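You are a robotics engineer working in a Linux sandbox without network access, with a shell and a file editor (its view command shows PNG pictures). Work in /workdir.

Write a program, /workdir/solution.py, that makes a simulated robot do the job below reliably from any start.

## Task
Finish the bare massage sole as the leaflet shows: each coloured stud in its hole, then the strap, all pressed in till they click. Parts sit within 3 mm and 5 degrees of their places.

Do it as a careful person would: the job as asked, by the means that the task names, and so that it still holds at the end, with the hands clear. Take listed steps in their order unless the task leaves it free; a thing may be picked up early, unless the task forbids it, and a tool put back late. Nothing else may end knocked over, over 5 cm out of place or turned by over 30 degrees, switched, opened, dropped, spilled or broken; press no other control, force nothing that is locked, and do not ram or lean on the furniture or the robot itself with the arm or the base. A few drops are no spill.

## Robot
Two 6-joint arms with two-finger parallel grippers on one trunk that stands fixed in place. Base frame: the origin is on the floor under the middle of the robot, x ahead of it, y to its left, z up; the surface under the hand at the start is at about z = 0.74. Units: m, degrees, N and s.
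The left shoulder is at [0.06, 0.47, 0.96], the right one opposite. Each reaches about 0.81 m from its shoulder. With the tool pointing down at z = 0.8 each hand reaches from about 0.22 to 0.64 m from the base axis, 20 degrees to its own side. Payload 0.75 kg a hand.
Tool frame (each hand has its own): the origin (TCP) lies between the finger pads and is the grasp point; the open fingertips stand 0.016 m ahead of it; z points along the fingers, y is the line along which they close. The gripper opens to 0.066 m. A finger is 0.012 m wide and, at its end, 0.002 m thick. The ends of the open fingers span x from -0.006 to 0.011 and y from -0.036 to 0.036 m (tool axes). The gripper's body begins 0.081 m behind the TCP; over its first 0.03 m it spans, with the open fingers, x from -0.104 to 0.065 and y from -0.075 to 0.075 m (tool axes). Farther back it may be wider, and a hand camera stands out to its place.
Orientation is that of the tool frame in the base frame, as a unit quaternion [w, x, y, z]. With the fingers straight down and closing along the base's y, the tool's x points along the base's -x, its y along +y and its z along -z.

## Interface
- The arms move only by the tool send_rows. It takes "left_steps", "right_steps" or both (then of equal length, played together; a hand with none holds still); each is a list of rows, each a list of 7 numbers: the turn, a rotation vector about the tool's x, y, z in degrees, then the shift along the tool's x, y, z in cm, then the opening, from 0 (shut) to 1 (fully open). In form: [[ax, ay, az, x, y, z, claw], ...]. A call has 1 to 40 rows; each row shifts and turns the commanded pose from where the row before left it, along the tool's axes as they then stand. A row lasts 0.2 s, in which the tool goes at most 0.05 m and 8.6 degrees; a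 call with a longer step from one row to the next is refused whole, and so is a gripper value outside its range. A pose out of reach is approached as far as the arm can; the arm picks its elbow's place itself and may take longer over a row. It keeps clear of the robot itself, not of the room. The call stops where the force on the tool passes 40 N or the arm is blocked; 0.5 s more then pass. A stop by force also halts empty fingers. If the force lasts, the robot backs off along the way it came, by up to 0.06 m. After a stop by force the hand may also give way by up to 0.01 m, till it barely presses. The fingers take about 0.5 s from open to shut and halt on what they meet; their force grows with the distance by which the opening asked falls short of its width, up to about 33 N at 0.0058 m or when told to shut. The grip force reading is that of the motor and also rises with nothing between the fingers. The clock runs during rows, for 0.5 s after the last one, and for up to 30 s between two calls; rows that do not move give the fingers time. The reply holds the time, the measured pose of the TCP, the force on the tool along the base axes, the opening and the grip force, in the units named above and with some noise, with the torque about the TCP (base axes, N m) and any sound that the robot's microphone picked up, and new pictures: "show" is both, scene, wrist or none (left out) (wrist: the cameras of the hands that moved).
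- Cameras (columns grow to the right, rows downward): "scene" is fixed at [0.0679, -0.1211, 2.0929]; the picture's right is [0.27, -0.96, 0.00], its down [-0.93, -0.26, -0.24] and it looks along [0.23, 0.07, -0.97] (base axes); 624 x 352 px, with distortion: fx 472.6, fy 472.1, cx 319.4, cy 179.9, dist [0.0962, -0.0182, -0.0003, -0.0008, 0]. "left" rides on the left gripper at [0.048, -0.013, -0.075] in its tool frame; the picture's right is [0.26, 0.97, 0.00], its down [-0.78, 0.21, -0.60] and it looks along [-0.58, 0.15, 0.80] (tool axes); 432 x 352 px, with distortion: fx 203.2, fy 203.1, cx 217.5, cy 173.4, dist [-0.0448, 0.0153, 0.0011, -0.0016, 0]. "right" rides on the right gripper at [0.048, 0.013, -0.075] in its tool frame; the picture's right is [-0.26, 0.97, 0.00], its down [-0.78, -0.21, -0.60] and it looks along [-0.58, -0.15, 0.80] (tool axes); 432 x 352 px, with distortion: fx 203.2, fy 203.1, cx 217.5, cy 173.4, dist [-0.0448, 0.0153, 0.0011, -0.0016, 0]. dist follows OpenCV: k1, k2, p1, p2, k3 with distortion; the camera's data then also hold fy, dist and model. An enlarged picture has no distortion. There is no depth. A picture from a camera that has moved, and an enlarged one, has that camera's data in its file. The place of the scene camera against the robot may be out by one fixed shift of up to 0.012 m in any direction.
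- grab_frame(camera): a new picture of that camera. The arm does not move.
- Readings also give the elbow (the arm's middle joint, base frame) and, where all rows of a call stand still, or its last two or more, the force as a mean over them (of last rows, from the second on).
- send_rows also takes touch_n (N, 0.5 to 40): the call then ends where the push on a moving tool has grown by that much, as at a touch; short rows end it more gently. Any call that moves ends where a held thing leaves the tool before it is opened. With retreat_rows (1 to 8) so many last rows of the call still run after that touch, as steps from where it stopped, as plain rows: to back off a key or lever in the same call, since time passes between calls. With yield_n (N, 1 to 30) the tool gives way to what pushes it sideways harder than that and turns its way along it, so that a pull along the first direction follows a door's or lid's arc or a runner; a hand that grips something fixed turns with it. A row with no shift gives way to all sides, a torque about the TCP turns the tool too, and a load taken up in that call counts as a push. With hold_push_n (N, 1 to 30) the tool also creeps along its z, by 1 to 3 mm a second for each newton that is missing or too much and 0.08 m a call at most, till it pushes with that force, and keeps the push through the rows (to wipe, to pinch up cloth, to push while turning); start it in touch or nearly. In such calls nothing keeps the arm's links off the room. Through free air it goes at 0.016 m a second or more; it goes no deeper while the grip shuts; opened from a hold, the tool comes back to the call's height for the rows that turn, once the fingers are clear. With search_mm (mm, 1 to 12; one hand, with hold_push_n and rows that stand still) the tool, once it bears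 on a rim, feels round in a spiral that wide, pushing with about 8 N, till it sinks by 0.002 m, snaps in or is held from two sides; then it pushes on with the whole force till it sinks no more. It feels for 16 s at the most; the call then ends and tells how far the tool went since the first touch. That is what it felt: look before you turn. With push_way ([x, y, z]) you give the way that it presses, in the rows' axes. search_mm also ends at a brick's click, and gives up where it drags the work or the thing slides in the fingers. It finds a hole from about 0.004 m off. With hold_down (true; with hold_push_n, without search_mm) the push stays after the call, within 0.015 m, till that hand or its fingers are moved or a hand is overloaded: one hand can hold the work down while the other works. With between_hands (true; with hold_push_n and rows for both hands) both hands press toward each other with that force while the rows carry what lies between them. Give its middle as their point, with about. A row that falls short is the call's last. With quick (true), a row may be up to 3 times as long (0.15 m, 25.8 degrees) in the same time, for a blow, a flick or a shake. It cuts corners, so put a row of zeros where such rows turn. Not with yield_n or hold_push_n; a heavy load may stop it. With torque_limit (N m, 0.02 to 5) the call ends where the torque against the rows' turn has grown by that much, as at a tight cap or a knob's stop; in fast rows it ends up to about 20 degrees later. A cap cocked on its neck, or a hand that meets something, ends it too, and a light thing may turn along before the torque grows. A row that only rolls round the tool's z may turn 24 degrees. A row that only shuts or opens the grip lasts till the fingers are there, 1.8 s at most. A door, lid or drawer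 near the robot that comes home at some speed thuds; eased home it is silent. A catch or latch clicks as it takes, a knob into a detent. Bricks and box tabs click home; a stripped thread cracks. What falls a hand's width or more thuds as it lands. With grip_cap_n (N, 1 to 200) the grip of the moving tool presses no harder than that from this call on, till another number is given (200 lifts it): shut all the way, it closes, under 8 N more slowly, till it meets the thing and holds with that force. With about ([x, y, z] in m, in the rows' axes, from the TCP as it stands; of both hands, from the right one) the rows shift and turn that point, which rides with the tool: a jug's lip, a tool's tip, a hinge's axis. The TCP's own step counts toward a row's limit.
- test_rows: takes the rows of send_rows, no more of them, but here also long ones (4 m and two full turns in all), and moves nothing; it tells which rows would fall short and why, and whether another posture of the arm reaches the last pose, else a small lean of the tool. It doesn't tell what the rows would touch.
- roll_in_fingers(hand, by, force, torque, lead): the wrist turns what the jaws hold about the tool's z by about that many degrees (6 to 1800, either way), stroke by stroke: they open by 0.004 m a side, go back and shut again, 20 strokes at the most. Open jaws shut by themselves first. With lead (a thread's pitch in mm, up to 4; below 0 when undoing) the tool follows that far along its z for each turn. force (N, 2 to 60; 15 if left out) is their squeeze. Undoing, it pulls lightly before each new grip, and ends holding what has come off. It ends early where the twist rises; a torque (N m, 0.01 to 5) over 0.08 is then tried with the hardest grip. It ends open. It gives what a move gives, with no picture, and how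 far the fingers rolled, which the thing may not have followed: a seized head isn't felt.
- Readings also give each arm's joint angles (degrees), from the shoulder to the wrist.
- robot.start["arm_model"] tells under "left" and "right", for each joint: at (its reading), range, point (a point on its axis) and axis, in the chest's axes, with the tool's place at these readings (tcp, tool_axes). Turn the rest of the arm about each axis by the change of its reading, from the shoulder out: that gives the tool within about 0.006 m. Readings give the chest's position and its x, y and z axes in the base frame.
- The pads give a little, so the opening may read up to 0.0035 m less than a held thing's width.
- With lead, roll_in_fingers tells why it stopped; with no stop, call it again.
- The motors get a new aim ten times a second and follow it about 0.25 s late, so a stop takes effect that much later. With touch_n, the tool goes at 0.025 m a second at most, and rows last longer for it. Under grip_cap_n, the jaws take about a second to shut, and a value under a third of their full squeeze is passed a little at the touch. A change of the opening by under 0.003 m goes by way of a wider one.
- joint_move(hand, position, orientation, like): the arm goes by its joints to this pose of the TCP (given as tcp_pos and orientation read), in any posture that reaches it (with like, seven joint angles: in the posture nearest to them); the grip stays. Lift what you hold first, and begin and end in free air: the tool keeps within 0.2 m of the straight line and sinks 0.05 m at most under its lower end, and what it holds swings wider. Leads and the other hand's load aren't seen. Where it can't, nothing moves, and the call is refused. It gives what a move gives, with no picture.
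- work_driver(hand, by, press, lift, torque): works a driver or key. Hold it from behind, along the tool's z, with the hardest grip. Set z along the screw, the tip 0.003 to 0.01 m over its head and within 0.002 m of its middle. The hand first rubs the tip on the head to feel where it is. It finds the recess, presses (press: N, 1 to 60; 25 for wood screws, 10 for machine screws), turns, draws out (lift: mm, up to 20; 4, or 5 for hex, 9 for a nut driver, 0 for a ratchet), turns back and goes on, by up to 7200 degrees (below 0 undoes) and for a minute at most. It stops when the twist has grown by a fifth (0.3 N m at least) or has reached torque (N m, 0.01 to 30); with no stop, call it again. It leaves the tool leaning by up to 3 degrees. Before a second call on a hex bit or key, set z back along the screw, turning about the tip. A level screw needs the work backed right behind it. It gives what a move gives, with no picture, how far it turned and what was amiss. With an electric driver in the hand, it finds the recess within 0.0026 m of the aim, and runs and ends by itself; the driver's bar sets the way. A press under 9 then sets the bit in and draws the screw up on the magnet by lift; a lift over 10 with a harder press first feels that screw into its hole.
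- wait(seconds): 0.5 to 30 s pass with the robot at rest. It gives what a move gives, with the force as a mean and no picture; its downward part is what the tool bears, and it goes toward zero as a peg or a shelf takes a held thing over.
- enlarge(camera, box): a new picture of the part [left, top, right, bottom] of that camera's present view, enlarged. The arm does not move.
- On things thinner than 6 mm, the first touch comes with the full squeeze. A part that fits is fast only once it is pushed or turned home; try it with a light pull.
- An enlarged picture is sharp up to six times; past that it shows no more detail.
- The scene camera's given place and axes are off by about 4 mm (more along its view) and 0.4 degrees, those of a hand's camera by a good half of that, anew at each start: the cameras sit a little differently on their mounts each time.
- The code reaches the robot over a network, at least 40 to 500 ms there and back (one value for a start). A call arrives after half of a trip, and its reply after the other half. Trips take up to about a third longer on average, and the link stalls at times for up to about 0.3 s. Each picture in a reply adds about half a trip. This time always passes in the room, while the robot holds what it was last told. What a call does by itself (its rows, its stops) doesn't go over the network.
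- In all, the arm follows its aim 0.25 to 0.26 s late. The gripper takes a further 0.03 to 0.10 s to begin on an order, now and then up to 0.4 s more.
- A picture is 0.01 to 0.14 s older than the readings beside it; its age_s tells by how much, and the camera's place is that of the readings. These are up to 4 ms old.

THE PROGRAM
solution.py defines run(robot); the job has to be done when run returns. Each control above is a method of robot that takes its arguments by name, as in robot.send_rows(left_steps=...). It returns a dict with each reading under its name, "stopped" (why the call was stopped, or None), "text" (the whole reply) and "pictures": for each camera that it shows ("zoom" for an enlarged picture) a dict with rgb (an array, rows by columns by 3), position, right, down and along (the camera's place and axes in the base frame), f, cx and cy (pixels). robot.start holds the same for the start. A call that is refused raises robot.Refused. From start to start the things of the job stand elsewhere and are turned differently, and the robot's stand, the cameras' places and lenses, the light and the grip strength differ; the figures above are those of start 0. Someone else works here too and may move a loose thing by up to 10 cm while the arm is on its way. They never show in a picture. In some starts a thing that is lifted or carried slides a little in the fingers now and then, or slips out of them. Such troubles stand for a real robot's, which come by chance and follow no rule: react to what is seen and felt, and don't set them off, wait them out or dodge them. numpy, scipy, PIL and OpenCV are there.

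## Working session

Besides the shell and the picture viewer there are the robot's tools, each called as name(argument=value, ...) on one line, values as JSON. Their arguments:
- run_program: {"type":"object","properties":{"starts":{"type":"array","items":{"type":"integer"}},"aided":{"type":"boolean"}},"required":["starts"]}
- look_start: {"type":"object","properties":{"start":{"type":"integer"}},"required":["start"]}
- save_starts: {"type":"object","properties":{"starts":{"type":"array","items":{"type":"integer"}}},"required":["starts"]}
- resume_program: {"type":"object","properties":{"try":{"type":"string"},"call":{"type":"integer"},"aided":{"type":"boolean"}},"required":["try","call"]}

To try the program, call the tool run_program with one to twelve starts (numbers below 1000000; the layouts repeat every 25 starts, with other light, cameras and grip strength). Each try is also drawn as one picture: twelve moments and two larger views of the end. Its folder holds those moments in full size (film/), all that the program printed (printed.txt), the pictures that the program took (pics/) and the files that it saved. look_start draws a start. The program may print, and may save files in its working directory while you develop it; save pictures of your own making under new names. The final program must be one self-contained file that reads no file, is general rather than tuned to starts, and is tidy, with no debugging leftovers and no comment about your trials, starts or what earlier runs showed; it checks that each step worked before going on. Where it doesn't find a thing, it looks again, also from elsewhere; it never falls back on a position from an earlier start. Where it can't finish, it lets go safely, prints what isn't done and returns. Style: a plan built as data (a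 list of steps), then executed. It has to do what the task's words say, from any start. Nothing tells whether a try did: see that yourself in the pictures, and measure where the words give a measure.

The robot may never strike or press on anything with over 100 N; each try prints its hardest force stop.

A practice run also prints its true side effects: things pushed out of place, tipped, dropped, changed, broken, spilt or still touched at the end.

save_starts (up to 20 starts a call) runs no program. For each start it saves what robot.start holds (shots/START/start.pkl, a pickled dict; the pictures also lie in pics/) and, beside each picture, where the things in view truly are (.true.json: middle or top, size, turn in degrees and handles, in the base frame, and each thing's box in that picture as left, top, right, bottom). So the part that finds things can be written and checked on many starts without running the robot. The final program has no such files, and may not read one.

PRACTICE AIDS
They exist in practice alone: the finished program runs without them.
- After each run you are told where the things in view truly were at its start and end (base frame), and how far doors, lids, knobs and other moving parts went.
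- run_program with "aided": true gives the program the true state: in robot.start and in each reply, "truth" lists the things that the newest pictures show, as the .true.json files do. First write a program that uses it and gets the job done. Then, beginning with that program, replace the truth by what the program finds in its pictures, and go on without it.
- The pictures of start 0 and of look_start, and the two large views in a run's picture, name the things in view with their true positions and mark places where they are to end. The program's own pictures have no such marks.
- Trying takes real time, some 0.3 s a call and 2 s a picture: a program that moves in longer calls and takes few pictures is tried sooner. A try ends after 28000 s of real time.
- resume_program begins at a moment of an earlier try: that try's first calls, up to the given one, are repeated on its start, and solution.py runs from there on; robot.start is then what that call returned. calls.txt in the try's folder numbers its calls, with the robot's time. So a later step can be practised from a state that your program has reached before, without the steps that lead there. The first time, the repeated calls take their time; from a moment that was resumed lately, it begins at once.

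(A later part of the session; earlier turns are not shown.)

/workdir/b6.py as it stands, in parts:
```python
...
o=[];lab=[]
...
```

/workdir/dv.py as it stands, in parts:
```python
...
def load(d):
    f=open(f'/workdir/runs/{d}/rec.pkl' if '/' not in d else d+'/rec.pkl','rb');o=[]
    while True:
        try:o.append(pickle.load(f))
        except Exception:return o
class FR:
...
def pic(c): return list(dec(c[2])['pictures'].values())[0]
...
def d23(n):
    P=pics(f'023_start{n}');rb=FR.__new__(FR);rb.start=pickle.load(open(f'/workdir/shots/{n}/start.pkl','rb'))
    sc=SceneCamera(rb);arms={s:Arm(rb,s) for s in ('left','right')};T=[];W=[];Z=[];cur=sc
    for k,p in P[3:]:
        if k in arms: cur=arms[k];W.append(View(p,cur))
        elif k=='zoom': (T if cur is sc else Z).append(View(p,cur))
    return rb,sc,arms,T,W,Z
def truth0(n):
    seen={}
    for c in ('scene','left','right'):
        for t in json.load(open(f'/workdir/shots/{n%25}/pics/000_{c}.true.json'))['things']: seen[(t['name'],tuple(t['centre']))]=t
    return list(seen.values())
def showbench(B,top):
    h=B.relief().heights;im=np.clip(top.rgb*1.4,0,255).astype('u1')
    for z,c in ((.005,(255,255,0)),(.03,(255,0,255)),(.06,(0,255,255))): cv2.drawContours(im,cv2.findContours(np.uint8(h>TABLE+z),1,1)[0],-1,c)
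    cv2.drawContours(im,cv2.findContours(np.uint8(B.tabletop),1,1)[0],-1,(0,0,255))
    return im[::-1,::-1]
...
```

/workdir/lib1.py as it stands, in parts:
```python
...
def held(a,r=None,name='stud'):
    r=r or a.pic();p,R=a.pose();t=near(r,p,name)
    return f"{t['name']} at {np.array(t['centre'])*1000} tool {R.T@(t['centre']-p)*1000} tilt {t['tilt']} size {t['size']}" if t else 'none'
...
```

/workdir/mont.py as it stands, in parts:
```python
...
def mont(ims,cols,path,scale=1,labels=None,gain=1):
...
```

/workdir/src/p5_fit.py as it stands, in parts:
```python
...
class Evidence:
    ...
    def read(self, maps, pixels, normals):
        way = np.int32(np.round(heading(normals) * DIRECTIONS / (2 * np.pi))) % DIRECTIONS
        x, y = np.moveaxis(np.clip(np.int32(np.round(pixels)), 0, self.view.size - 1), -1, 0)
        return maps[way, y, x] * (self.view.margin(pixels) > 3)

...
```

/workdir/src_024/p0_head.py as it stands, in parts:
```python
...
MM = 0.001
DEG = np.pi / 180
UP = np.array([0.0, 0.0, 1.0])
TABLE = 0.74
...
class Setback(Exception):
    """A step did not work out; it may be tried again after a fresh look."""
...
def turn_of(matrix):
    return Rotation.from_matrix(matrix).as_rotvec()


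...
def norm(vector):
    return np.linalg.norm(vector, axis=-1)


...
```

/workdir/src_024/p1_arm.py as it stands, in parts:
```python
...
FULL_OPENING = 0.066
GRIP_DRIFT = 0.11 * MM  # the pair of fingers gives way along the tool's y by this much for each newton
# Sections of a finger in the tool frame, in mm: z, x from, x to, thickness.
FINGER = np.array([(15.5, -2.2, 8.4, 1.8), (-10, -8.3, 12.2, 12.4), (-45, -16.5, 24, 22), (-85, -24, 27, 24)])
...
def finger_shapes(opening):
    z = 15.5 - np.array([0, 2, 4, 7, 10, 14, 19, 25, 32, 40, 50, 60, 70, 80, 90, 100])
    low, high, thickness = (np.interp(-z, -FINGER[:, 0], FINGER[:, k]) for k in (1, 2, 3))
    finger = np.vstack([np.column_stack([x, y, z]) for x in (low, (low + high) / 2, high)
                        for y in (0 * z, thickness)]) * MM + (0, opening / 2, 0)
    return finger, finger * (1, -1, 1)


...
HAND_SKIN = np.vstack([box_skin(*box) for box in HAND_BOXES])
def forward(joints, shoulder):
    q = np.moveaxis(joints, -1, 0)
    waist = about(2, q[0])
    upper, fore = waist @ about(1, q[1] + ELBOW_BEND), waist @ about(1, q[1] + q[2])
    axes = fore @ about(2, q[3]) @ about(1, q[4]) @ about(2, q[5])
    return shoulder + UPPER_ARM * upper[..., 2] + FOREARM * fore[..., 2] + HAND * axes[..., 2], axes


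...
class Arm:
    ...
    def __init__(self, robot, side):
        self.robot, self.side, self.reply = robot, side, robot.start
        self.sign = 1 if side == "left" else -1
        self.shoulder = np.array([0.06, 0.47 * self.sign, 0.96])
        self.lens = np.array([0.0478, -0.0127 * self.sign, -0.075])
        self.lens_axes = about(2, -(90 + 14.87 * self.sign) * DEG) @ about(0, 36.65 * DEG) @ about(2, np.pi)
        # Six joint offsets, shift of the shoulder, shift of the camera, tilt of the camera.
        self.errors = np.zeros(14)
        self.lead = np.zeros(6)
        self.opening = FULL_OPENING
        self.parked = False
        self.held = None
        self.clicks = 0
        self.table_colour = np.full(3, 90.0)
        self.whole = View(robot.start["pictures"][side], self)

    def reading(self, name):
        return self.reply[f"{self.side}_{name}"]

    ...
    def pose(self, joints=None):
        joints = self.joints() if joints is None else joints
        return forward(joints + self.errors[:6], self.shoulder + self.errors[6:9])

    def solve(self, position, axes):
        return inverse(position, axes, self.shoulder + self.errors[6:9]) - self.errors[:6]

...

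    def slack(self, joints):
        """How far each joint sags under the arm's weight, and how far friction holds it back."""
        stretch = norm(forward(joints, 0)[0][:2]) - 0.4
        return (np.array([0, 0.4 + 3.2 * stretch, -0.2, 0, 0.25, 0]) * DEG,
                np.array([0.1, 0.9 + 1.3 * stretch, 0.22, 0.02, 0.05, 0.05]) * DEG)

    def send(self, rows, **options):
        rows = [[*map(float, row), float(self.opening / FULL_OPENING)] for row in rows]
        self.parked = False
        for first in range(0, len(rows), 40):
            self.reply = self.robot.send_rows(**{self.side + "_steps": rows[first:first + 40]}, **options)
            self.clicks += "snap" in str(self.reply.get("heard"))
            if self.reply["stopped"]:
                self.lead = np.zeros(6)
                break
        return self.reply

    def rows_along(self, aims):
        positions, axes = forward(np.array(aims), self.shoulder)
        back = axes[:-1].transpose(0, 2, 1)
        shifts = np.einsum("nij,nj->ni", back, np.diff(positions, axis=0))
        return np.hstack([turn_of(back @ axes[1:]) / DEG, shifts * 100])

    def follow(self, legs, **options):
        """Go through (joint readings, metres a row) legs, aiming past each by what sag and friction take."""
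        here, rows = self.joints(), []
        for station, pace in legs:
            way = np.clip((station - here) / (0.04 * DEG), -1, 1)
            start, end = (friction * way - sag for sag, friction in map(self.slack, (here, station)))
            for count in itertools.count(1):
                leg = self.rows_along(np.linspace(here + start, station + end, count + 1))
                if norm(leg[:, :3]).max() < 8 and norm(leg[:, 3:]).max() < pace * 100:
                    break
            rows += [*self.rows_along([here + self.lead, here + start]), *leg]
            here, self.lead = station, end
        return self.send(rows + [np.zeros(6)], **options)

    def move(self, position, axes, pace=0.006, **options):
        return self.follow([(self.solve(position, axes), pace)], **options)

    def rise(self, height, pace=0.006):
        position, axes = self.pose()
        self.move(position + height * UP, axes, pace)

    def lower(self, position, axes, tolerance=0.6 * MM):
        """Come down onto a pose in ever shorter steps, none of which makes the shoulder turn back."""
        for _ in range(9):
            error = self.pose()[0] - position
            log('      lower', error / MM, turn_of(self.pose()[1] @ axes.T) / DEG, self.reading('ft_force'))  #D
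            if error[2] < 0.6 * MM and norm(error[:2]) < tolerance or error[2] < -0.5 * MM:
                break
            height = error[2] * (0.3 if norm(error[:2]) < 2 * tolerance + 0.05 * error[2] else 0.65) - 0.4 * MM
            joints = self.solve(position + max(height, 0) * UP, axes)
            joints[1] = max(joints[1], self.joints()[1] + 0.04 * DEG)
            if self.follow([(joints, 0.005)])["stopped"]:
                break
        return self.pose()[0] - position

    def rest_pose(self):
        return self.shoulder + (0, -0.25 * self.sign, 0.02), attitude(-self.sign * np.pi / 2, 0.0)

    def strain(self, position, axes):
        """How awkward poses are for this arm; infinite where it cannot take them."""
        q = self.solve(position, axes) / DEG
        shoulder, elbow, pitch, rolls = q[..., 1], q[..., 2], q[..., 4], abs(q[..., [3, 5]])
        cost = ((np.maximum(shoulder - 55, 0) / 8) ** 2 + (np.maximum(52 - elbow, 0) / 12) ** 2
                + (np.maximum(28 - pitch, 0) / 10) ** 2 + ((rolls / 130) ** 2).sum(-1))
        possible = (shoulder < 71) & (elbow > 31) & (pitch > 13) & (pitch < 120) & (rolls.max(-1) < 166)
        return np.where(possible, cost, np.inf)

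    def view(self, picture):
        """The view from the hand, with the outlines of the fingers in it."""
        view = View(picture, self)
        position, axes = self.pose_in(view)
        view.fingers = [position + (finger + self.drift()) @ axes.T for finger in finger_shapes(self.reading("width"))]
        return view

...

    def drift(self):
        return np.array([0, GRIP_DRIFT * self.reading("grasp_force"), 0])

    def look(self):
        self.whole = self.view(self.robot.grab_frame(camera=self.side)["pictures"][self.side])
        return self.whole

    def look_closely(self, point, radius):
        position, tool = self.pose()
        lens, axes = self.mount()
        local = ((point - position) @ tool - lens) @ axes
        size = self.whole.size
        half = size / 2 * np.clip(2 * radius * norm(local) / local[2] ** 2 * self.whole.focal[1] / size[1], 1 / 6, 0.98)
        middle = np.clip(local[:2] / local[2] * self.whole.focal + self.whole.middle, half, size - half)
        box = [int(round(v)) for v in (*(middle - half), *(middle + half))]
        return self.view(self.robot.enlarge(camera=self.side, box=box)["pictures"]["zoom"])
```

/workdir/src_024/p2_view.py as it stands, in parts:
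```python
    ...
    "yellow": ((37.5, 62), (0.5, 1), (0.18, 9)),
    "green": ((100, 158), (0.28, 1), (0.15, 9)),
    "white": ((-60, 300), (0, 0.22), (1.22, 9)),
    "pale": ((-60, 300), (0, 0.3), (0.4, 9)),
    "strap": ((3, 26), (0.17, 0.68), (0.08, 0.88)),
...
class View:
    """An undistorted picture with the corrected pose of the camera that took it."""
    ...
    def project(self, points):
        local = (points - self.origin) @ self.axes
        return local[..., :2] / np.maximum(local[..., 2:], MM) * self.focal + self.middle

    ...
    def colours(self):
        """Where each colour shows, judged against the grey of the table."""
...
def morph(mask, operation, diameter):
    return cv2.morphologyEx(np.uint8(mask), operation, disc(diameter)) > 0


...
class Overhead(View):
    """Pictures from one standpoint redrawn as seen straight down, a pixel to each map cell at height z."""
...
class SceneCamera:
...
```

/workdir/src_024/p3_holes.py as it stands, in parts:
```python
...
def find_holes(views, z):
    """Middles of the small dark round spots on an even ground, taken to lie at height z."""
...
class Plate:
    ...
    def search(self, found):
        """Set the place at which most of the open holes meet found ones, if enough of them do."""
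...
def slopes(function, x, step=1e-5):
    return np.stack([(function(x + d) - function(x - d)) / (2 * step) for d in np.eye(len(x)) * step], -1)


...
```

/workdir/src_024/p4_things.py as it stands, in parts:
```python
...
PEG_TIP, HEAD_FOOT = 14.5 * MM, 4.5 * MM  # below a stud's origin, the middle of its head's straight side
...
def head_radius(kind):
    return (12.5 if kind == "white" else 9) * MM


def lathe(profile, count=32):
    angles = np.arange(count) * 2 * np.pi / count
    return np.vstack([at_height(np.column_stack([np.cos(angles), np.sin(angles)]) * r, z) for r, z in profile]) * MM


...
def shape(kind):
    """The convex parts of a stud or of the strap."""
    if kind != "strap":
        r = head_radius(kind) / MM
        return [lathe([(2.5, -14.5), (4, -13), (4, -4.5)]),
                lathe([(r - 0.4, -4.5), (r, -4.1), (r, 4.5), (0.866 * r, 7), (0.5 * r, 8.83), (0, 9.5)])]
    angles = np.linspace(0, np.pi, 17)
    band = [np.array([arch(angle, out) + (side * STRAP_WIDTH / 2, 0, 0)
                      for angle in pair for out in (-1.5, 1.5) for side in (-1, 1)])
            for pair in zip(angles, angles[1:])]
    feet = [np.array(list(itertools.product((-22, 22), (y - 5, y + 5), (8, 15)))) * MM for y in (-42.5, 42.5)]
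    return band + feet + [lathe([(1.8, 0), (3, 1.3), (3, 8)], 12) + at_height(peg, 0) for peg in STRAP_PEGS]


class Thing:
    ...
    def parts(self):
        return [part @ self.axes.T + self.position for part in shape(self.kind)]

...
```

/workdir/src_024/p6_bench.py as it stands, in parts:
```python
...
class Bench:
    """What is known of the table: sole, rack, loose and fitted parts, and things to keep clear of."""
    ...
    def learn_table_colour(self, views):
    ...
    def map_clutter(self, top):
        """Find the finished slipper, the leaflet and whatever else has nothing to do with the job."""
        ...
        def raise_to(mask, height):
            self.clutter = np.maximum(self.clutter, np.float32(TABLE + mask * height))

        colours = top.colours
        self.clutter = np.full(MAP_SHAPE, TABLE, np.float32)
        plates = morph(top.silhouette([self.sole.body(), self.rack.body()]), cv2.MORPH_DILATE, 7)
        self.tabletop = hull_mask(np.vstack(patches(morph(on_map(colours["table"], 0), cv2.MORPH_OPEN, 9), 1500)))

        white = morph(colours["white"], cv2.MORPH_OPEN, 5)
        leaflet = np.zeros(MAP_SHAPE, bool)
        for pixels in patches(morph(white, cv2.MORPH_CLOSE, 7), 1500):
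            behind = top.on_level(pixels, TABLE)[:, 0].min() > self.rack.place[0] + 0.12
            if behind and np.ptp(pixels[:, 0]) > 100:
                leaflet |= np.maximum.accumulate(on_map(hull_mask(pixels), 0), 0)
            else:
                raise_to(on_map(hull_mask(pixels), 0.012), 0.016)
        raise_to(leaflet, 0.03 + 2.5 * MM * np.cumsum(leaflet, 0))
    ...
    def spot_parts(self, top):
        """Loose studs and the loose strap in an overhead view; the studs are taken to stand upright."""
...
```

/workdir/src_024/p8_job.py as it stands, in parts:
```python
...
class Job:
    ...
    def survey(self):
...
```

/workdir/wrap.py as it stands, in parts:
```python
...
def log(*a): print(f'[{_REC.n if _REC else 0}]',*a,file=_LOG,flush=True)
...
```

```bash
cd /workdir && cat b6.py mont.py | cut -c1-260; cat > c1.py <<'E'
from dv import *
R=load('024_start6');rb=FR(R[0][2]);sc=SceneCamera(rb)
idx=[i for i,c in enumerate(R) if c[0]=='enlarge' and c[1]['camera']=='scene'];print(idx)
T=[View(pic(R[i]),sc) for i in idx if i<idx[0]+8]
B=Bench()
for p in (B.rack,B.sole): p.search(find_holes(T,p.top))
B.learn_table_colour(T);top=Overhead(T,TABLE+PEG_TIP);o=[];lab=[]
for t in truth0(6):
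    if 'stud' in t['name']:
        c=top.project(np.array(t['centre']));o.append(cv2.resize(cv2.getRectSubPix(np.uint8(np.clip(top.rgb*1.3,0,255)),(50,50),tuple(c.tolist())),None,fx=4,fy=4));lab.append(f"{t['name'][:3]} {t['tilt']}")
mont(o,6,'v/a.png',labels=lab)
E
python3 c1.py
```

```text
from dv import *
o=[];lab=[]
def sets():
    for n in (9,13,25,22,17,11):
        rb,sc,arms,T,W,Z=d23(n);yield n,T
    for n in (0,2,3,4,5,6,7,8,10,12):
        S=pickle.load(open(f'runs/005_start{n}/survey.pkl','rb'));rb=FR.__new__(FR);rb.start=S[0];sc=SceneCamera(rb)
        yield n,[View(r['pictures']['zoom'],sc) for r in S[1:]]
for n,T in sets():
    B=Bench();t=time.time()
    ok=[p.search(find_holes(T,p.top)) for p in (B.sole,B.rack)]
    B.learn_table_colour(T);top=Overhead(T,TABLE+PEG_TIP);B.map_clutter(top);B.loose=B.spot_parts(top)
    TR=truth0(n);off=B.sole.place[:2]-[t for t in TR if 'sole' in t['name']][0]['centre'][:2];used=set();s=[]
    for tr in TR:
        k=tr['name'].split()[0] if 'stud' in tr['name'] else 'strap' if 'strap' in tr['name'] else None
        if not k: continue
        c=[(norm(th.position[:2]-off-tr['centre'][:2])/MM,i) for i,th in enumerate(B.loose) if th.kind==k]
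        if c and min(c)[0]<20: used.add(min(c)[1]);s.append(f'{k[0]}{min(c)[0]:.0f}'+(f"/{(heading(B.loose[min(c)[1]].axes[:,0])/DEG-tr['yaw'])%180-90:.0f}" if k=='strap' else ''))
        else: s.append(f"MISS{k}{tr['centre']}")
    print(n,ok,' '.join(s),'extra',[(th.kind,th.position/MM) for i,th in enumerate(B.loose) if i not in used],round(time.time()-t,1))
    o.append(showbench(B,top));lab.append(n)
mont(o[:6],2,'v/a.png',scale=.7,labels=lab);mont(o[6:],3,'v/b.png',scale=.47,labels=lab[6:])
import cv2,numpy as np
def mont(ims,cols,path,scale=1,labels=None,gain=1):
    ims=[cv2.resize(np.clip(i.astype(np.float32)*gain,0,255).astype(np.uint8),None,fx=scale,fy=scale,interpolation=cv2.INTER_AREA if scale<1 else cv2.INTER_CUBIC) for i in ims]
    ims=[np.dstack([i]*3) if i.ndim==2 else i for i in ims]
    h=max(i.shape[0] for i in ims);w=max(i.shape[1] for i in ims)
    rows=(len(ims)+cols-1)//cols
    M=np.zeros((rows*h,cols*w,3),np.uint8)
    for k,i in enumerate(ims):
        y,x=k//cols*h,k%cols*w
        M[y:y+i.shape[0],x:x+i.shape[1]]=i
        if labels: cv2.putText(M,str(labels[k]),(x+3,y+14),0,0.5,(255,255,0),1)
    cv2.imwrite(path,M[:,:,::-1])
[3, 4, 5, 6, 7, 8, 43, 44, 45, 46, 47, 48, 49, 50, 51, 52, 53, 54, 89, 90, 91, 92, 93, 94, 95, 96, 97, 98, 99, 100, 343, 344, 345, 346, 347, 348, 349, 350, 351, 352, 353, 354]
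```

View /workdir/v/a.png

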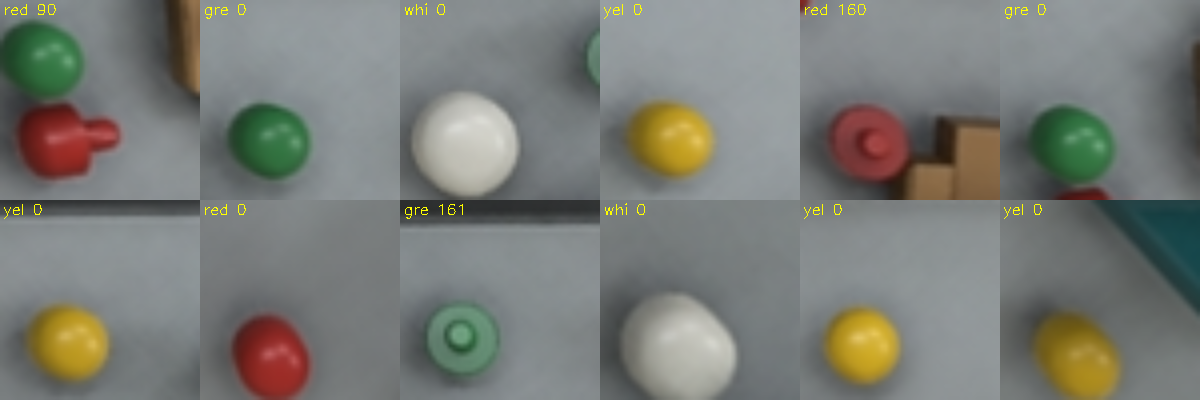

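```bash
cd /workdir && cat > surv.py <<'E'
from dv import *
import os
def sets(old=True,runs=()):
    if old:
        for n in (9,13,25,22,17,11):
            rb,sc,arms,T,W,Z=d23(n);yield n,T
        for n in (0,2,3,4,5,6,7,8,10,12):
            S=pickle.load(open(f'runs/005_start{n}/survey.pkl','rb'));rb=FR.__new__(FR);rb.start=S[0];sc=SceneCamera(rb)
            yield n,[View(r['pictures']['zoom'],sc) for r in S[1:]]
    for d in runs:
        R=load(d);sc=SceneCamera(FR(R[0][2]));idx=[i for i,c in enumerate(R) if c[0]=='enlarge' and c[1]['camera']=='scene']
        yield int(d.split('start')[1]),[View(pic(R[i]),sc) for k,i in enumerate(idx) if i==idx[0]+k]
def bench(T):
    B=Bench()
    for p in (B.sole,B.rack): p.search(find_holes(T,p.top))
    B.learn_table_colour(T);top=Overhead(T,TABLE+PEG_TIP);B.map_clutter(top);B.loose=B.spot_parts(top);return B,top
E
cat > c2.py <<'E'
from surv import *
o=[];lab=[];o2=[];l2=[]
def crop(top,p):
    c=top.project(np.array(p));return cv2.resize(cv2.getRectSubPix(np.uint8(np.clip(top.rgb/top.camera.table_colour*120,0,255)),(70,70),tuple(c.tolist())),None,fx=2,fy=2),cv2.getRectSubPix(top.rgb/np.float32(top.camera.table_colour),(13,13),tuple(c.tolist())).mean((0,1))
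np.set_printoptions(precision=2)
for n,T in sets(runs=['024_start1','024_start24','024_start6']):
    B,top=bench(T);TR=truth0(n);off=np.r_[B.sole.place[:2]-[t for t in TR if 'sole' in t['name']][0]['centre'][:2],0]
    W=[t for t in TR if 'white' in t['name']]
    for t in W:
        im,c=crop(top,t['centre']+off);ok=any(th.kind=='white' and norm(th.position-off-t['centre'])<.015 for th in B.loose)
        o.append((c.max(),im,f"{n} {c.max():.2f} {c[0]/c[2]:.2f}"+('' if ok else ' X')))
    for th in B.loose:
        if th.kind=='white' and all(norm(th.position-off-t['centre'])>.015 for t in W): im,c=crop(top,th.position);o2.append(im);l2.append(f'{n} {c.max():.2f} {c[0]/c[2]:.2f} F')
o.sort(key=lambda e:e[0]);print([e[2] for e in o[9:]],len(o2))
mont([e[1] for e in o[:9]]+o2[:36],9,'v/a.png',labels=[e[2] for e in o[:9]]+l2)
E
python3 c2.py
```

```text
['9 1.33 1.12', '9 1.38 1.10', '6 1.40 1.10', '3 1.41 1.11', '1 1.41 1.10', '17 1.42 1.10', '22 1.45 1.11', '0 1.46 1.10', '6 1.46 1.10', '22 1.47 1.10', '17 1.47 1.09', '5 1.48 1.09', '3 1.49 1.11', '24 1.51 1.10', '5 1.51 1.10', '4 1.54 1.11', '8 1.54 1.10', '11 1.55 1.10', '2 1.55 1.10', '12 1.55 1.11', '24 1.56 1.10', '2 1.57 1.11', '10 1.57 1.11', '4 1.57 1.11', '6 1.58 1.10', '12 1.58 1.12', '7 1.59 1.11', '10 1.59 1.10', '6 1.63 1.09'] 12
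```

View /workdir/v/a.png

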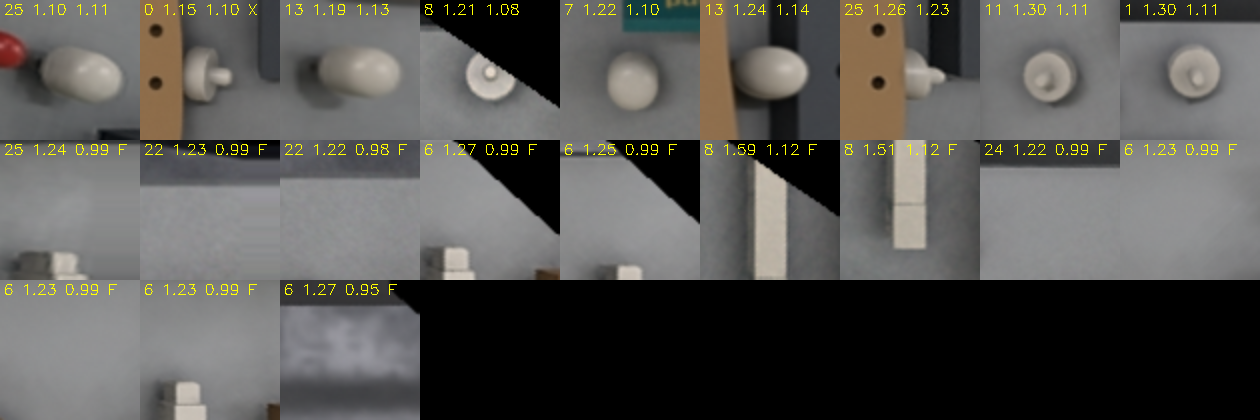

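```bash
cd /workdir && python3 - <<'E'
import re
def sub(f,a,b,n=1):
    s=open(f).read();assert s.count(a)>=1,(f,a);open(f,'w').write(s.replace(a,b))
def between(f,a,b,new):
    s=open(f).read();i=s.index(a);j=s.index(b,i) if b else len(s);open(f,'w').write(s[:i]+new+s[j:])
open('ed.py','w').write('''def sub(f,a,b):
    f='/workdir/src/'+[x for x in __import__('os').listdir('/workdir/src') if x.startswith(f)][0];s=open(f).read();assert s.count(a)==1,(f,a,s.count(a));open(f,'w').write(s.replace(a,b))
def between(f,a,b,new):
    f='/workdir/src/'+[x for x in __import__('os').listdir('/workdir/src') if x.startswith(f)][0];s=open(f).read();i=s.index(a);j=s.index(b,i) if b else len(s);open(f,'w').write(s[:i]+new+s[j:])
''')
from ed import *
sub('p1',"GRIP_DRIFT = 0.11 * MM  # the pair of fingers gives way along the tool's y by this much for each newton\n","STIFFNESS = np.array([43, 265, 227, 10, 37, 10])  # of the joints, in N m a radian\n")
sub('p1',"        self.lead = np.zeros(6)\n        self.opening","        self.friction = np.array([0.12, 0.9, 0.3, 0.1, 0.2, 0.1]) * DEG\n        self.lead = np.zeros(6)  # how far each joint's command is ahead of its reading\n        self.opening")
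between('p1','    def slack(self','    def rows_along','''    def slack(self, joints):
        """How far each joint sags under the arm's weight, and how far friction holds it back."""
        stretch = norm(forward(joints, 0)[0][:2]) - 0.4
        return (np.array([0, 0.4 + 3.2 * stretch, -0.2, 0, 0.25, 0]) * DEG,
                self.friction + np.array([0, 1.3 * stretch, 0, 0, 0, 0]) * DEG)

    def learn_friction(self):
        """Rock all joints to and fro, and see by how much each falls short."""
        for number in range(7):
            way = (-1) ** number * np.array([1, -1, -1, 1, 1, -1])
            station = self.joints() + 2 * DEG * way
            self.follow([(station, 0.012)])
            log('      rock', (station - self.joints()) * way / DEG * 100)  #D
            if number:
                self.friction = self.friction + (station - self.joints()) * way / 2 / number
        self.friction = np.maximum(self.friction - 0.03 * DEG, 0)
        log('friction', self.side, self.friction / DEG * 100)  #D

    def call(self, control, **arguments):
        reply = getattr(self.robot, control)(**arguments)
        self.clicks += "snap" in str(reply.get("heard"))
        return reply

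    def send(self, rows, **options):
        """Play rows. Only a call that feels for something may end early."""
        rows = [[*map(float, row), float(self.opening / FULL_OPENING)] for row in rows]
        self.parked = False
        for first in range(0, len(rows), 40):
            self.reply = self.call("send_rows", **{self.side + "_steps": rows[first:first + 40]}, **options)
            if self.reply["stopped"]:
                self.lead = np.zeros(6)
                break
        if self.held and self.reading("width") < self.grip_width / 2:
            self.held = None
            raise Setback("the part slipped out of the fingers")
        if self.reply["stopped"] and not options:
            raise Setback(self.reply["stopped"])

''')
sub('p1',"        self.held = None\n        self.clicks","        self.held, self.grip_width = None, 0.0\n        self.clicks")
between('p1','        return self.send(rows + [np.zeros(6)], **options)','    def rest_pose','''        self.send(rows + [np.zeros(6)], **options)
        if options and not self.reply["stopped"]:
            self.lead = self.lead + here - self.joints()

    def move(self, position, axes, pace=0.006, **options):
        self.follow([(self.solve(position, axes), pace)], **options)

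    def rise(self, height):
        position, axes = self.pose()
        self.move(position + height * UP, axes)

    def set_opening(self, opening):
        self.opening = min(opening, FULL_OPENING)
        self.send(np.zeros((2, 6)))

    def lower(self, position, axes, beside, above):
        """Come down onto a pose in ever shorter steps, till the hand is no farther beside and above it than this."""
        for _ in range(9):
            error = self.pose()[0] - position
            log('      lower', error / MM, turn_of(self.pose()[1] @ axes.T) / DEG, self.reading('ft_force'))  #D
            if error[2] < above and norm(error[:2]) < beside or error[2] < -0.3 * MM:
                break
            height = error[2] * (0.25 if norm(error[:2]) < 1.5 * beside + 0.08 * error[2] else 0.6) - 0.2 * MM
            joints = self.solve(position + max(height, 0) * UP, axes)
            joints[1] = max(joints[1], self.joints()[1] + 0.04 * DEG)  # the shoulder has too much friction to turn back
            self.follow([(joints, 0.006)])

    def press(self, force):
        """Push straight down till the force has grown by that much, aiming past where each joint will give way."""
        joints = self.joints()
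        give = -slopes(lambda q: forward(q, 0)[0][2], joints) / STIFFNESS
        self.follow([(joints + (1.5 * force + 5) * give, 0.003)], touch_n=force)

    def feel_for_hole(self):
        down = forward(self.joints(), 0)[1].T @ -UP
        self.send(np.zeros((5, 6)), hold_push_n=8, search_mm=4, push_way=down.tolist())
        if not self.reply["stopped"]:
            self.press(3)  # a touch sets the command back to where the hand is

''')
sub('p1',"(finger + self.drift())","finger")
between('p1','    def drift(self)','    def look(self)','''    def pose_for(self, goal):
        """The pose of the hand that brings what it holds into the goal pose."""
        axes = goal.axes @ self.held.axes.T
        return goal.position - axes @ self.held.position, axes

    def skin(self):
        load = [part[::3] for part in self.held.parts()] if self.held else []
        return np.vstack([HAND_SKIN, *finger_shapes(max(self.opening, self.reading("width"))), *load])

''')
sub('p1','self.robot.grab_frame(camera=self.side)','self.call("grab_frame", camera=self.side)')
sub('p1','self.robot.enlarge(camera=self.side, box=box)','self.call("enlarge", camera=self.side, box=box)')
sub('p2','"green": ((100, 158), (0.28, 1)','"green": ((100, 158), (0.17, 1)')
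sub('p2','    "white": ((-60, 300), (0, 0.22), (1.22, 9)),\n','    "white": ((10, 85), (0.055, 0.24), (0.85, 9)),\n    "bright": ((-60, 300), (0, 0.22), (1.22, 9)),\n')
sub('p6','white = morph(colours["white"], cv2.MORPH_OPEN, 5)','white = morph(colours["bright"], cv2.MORPH_OPEN, 5)')
sub('p4','(12.5 if kind == "white" else 9)','(12.45 if kind == "white" else 8.9)')
sub('p4','lathe([(2.5, -14.5), (4, -13), (4, -4.5)])','lathe([(2.3, -14.5), (3.7, -13), (3.7, -4.5)])')
E
python3 c2.py
```

```text
['9 1.33 1.12', '9 1.38 1.10', '6 1.40 1.10', '3 1.41 1.11', '1 1.41 1.10', '17 1.42 1.10', '22 1.45 1.11', '0 1.46 1.10', '6 1.46 1.10', '22 1.47 1.10', '17 1.47 1.09', '5 1.48 1.09', '3 1.49 1.11', '24 1.51 1.10', '5 1.51 1.10', '4 1.54 1.11', '8 1.54 1.10', '11 1.55 1.10', '2 1.55 1.10', '12 1.55 1.11', '24 1.56 1.10', '2 1.57 1.11', '10 1.57 1.11', '4 1.57 1.11', '6 1.58 1.10', '12 1.58 1.12', '7 1.59 1.11', '10 1.59 1.10', '6 1.63 1.09'] 4
```

View /workdir/v/a.png

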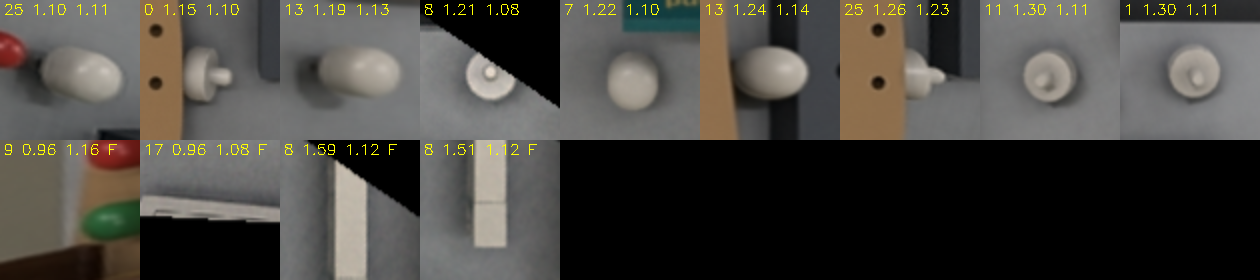

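```bash
cd /workdir && cat > c3.py <<'E'
from surv import *
o=[]
for n,T in sets():
    if n in (17,25): B,top=bench(T);o.append(showbench(B,top))
    if n==17: break
mont(o,2,'v/a.png',scale=.7)
E
python3 c3.py
```

```text
(no output)
```

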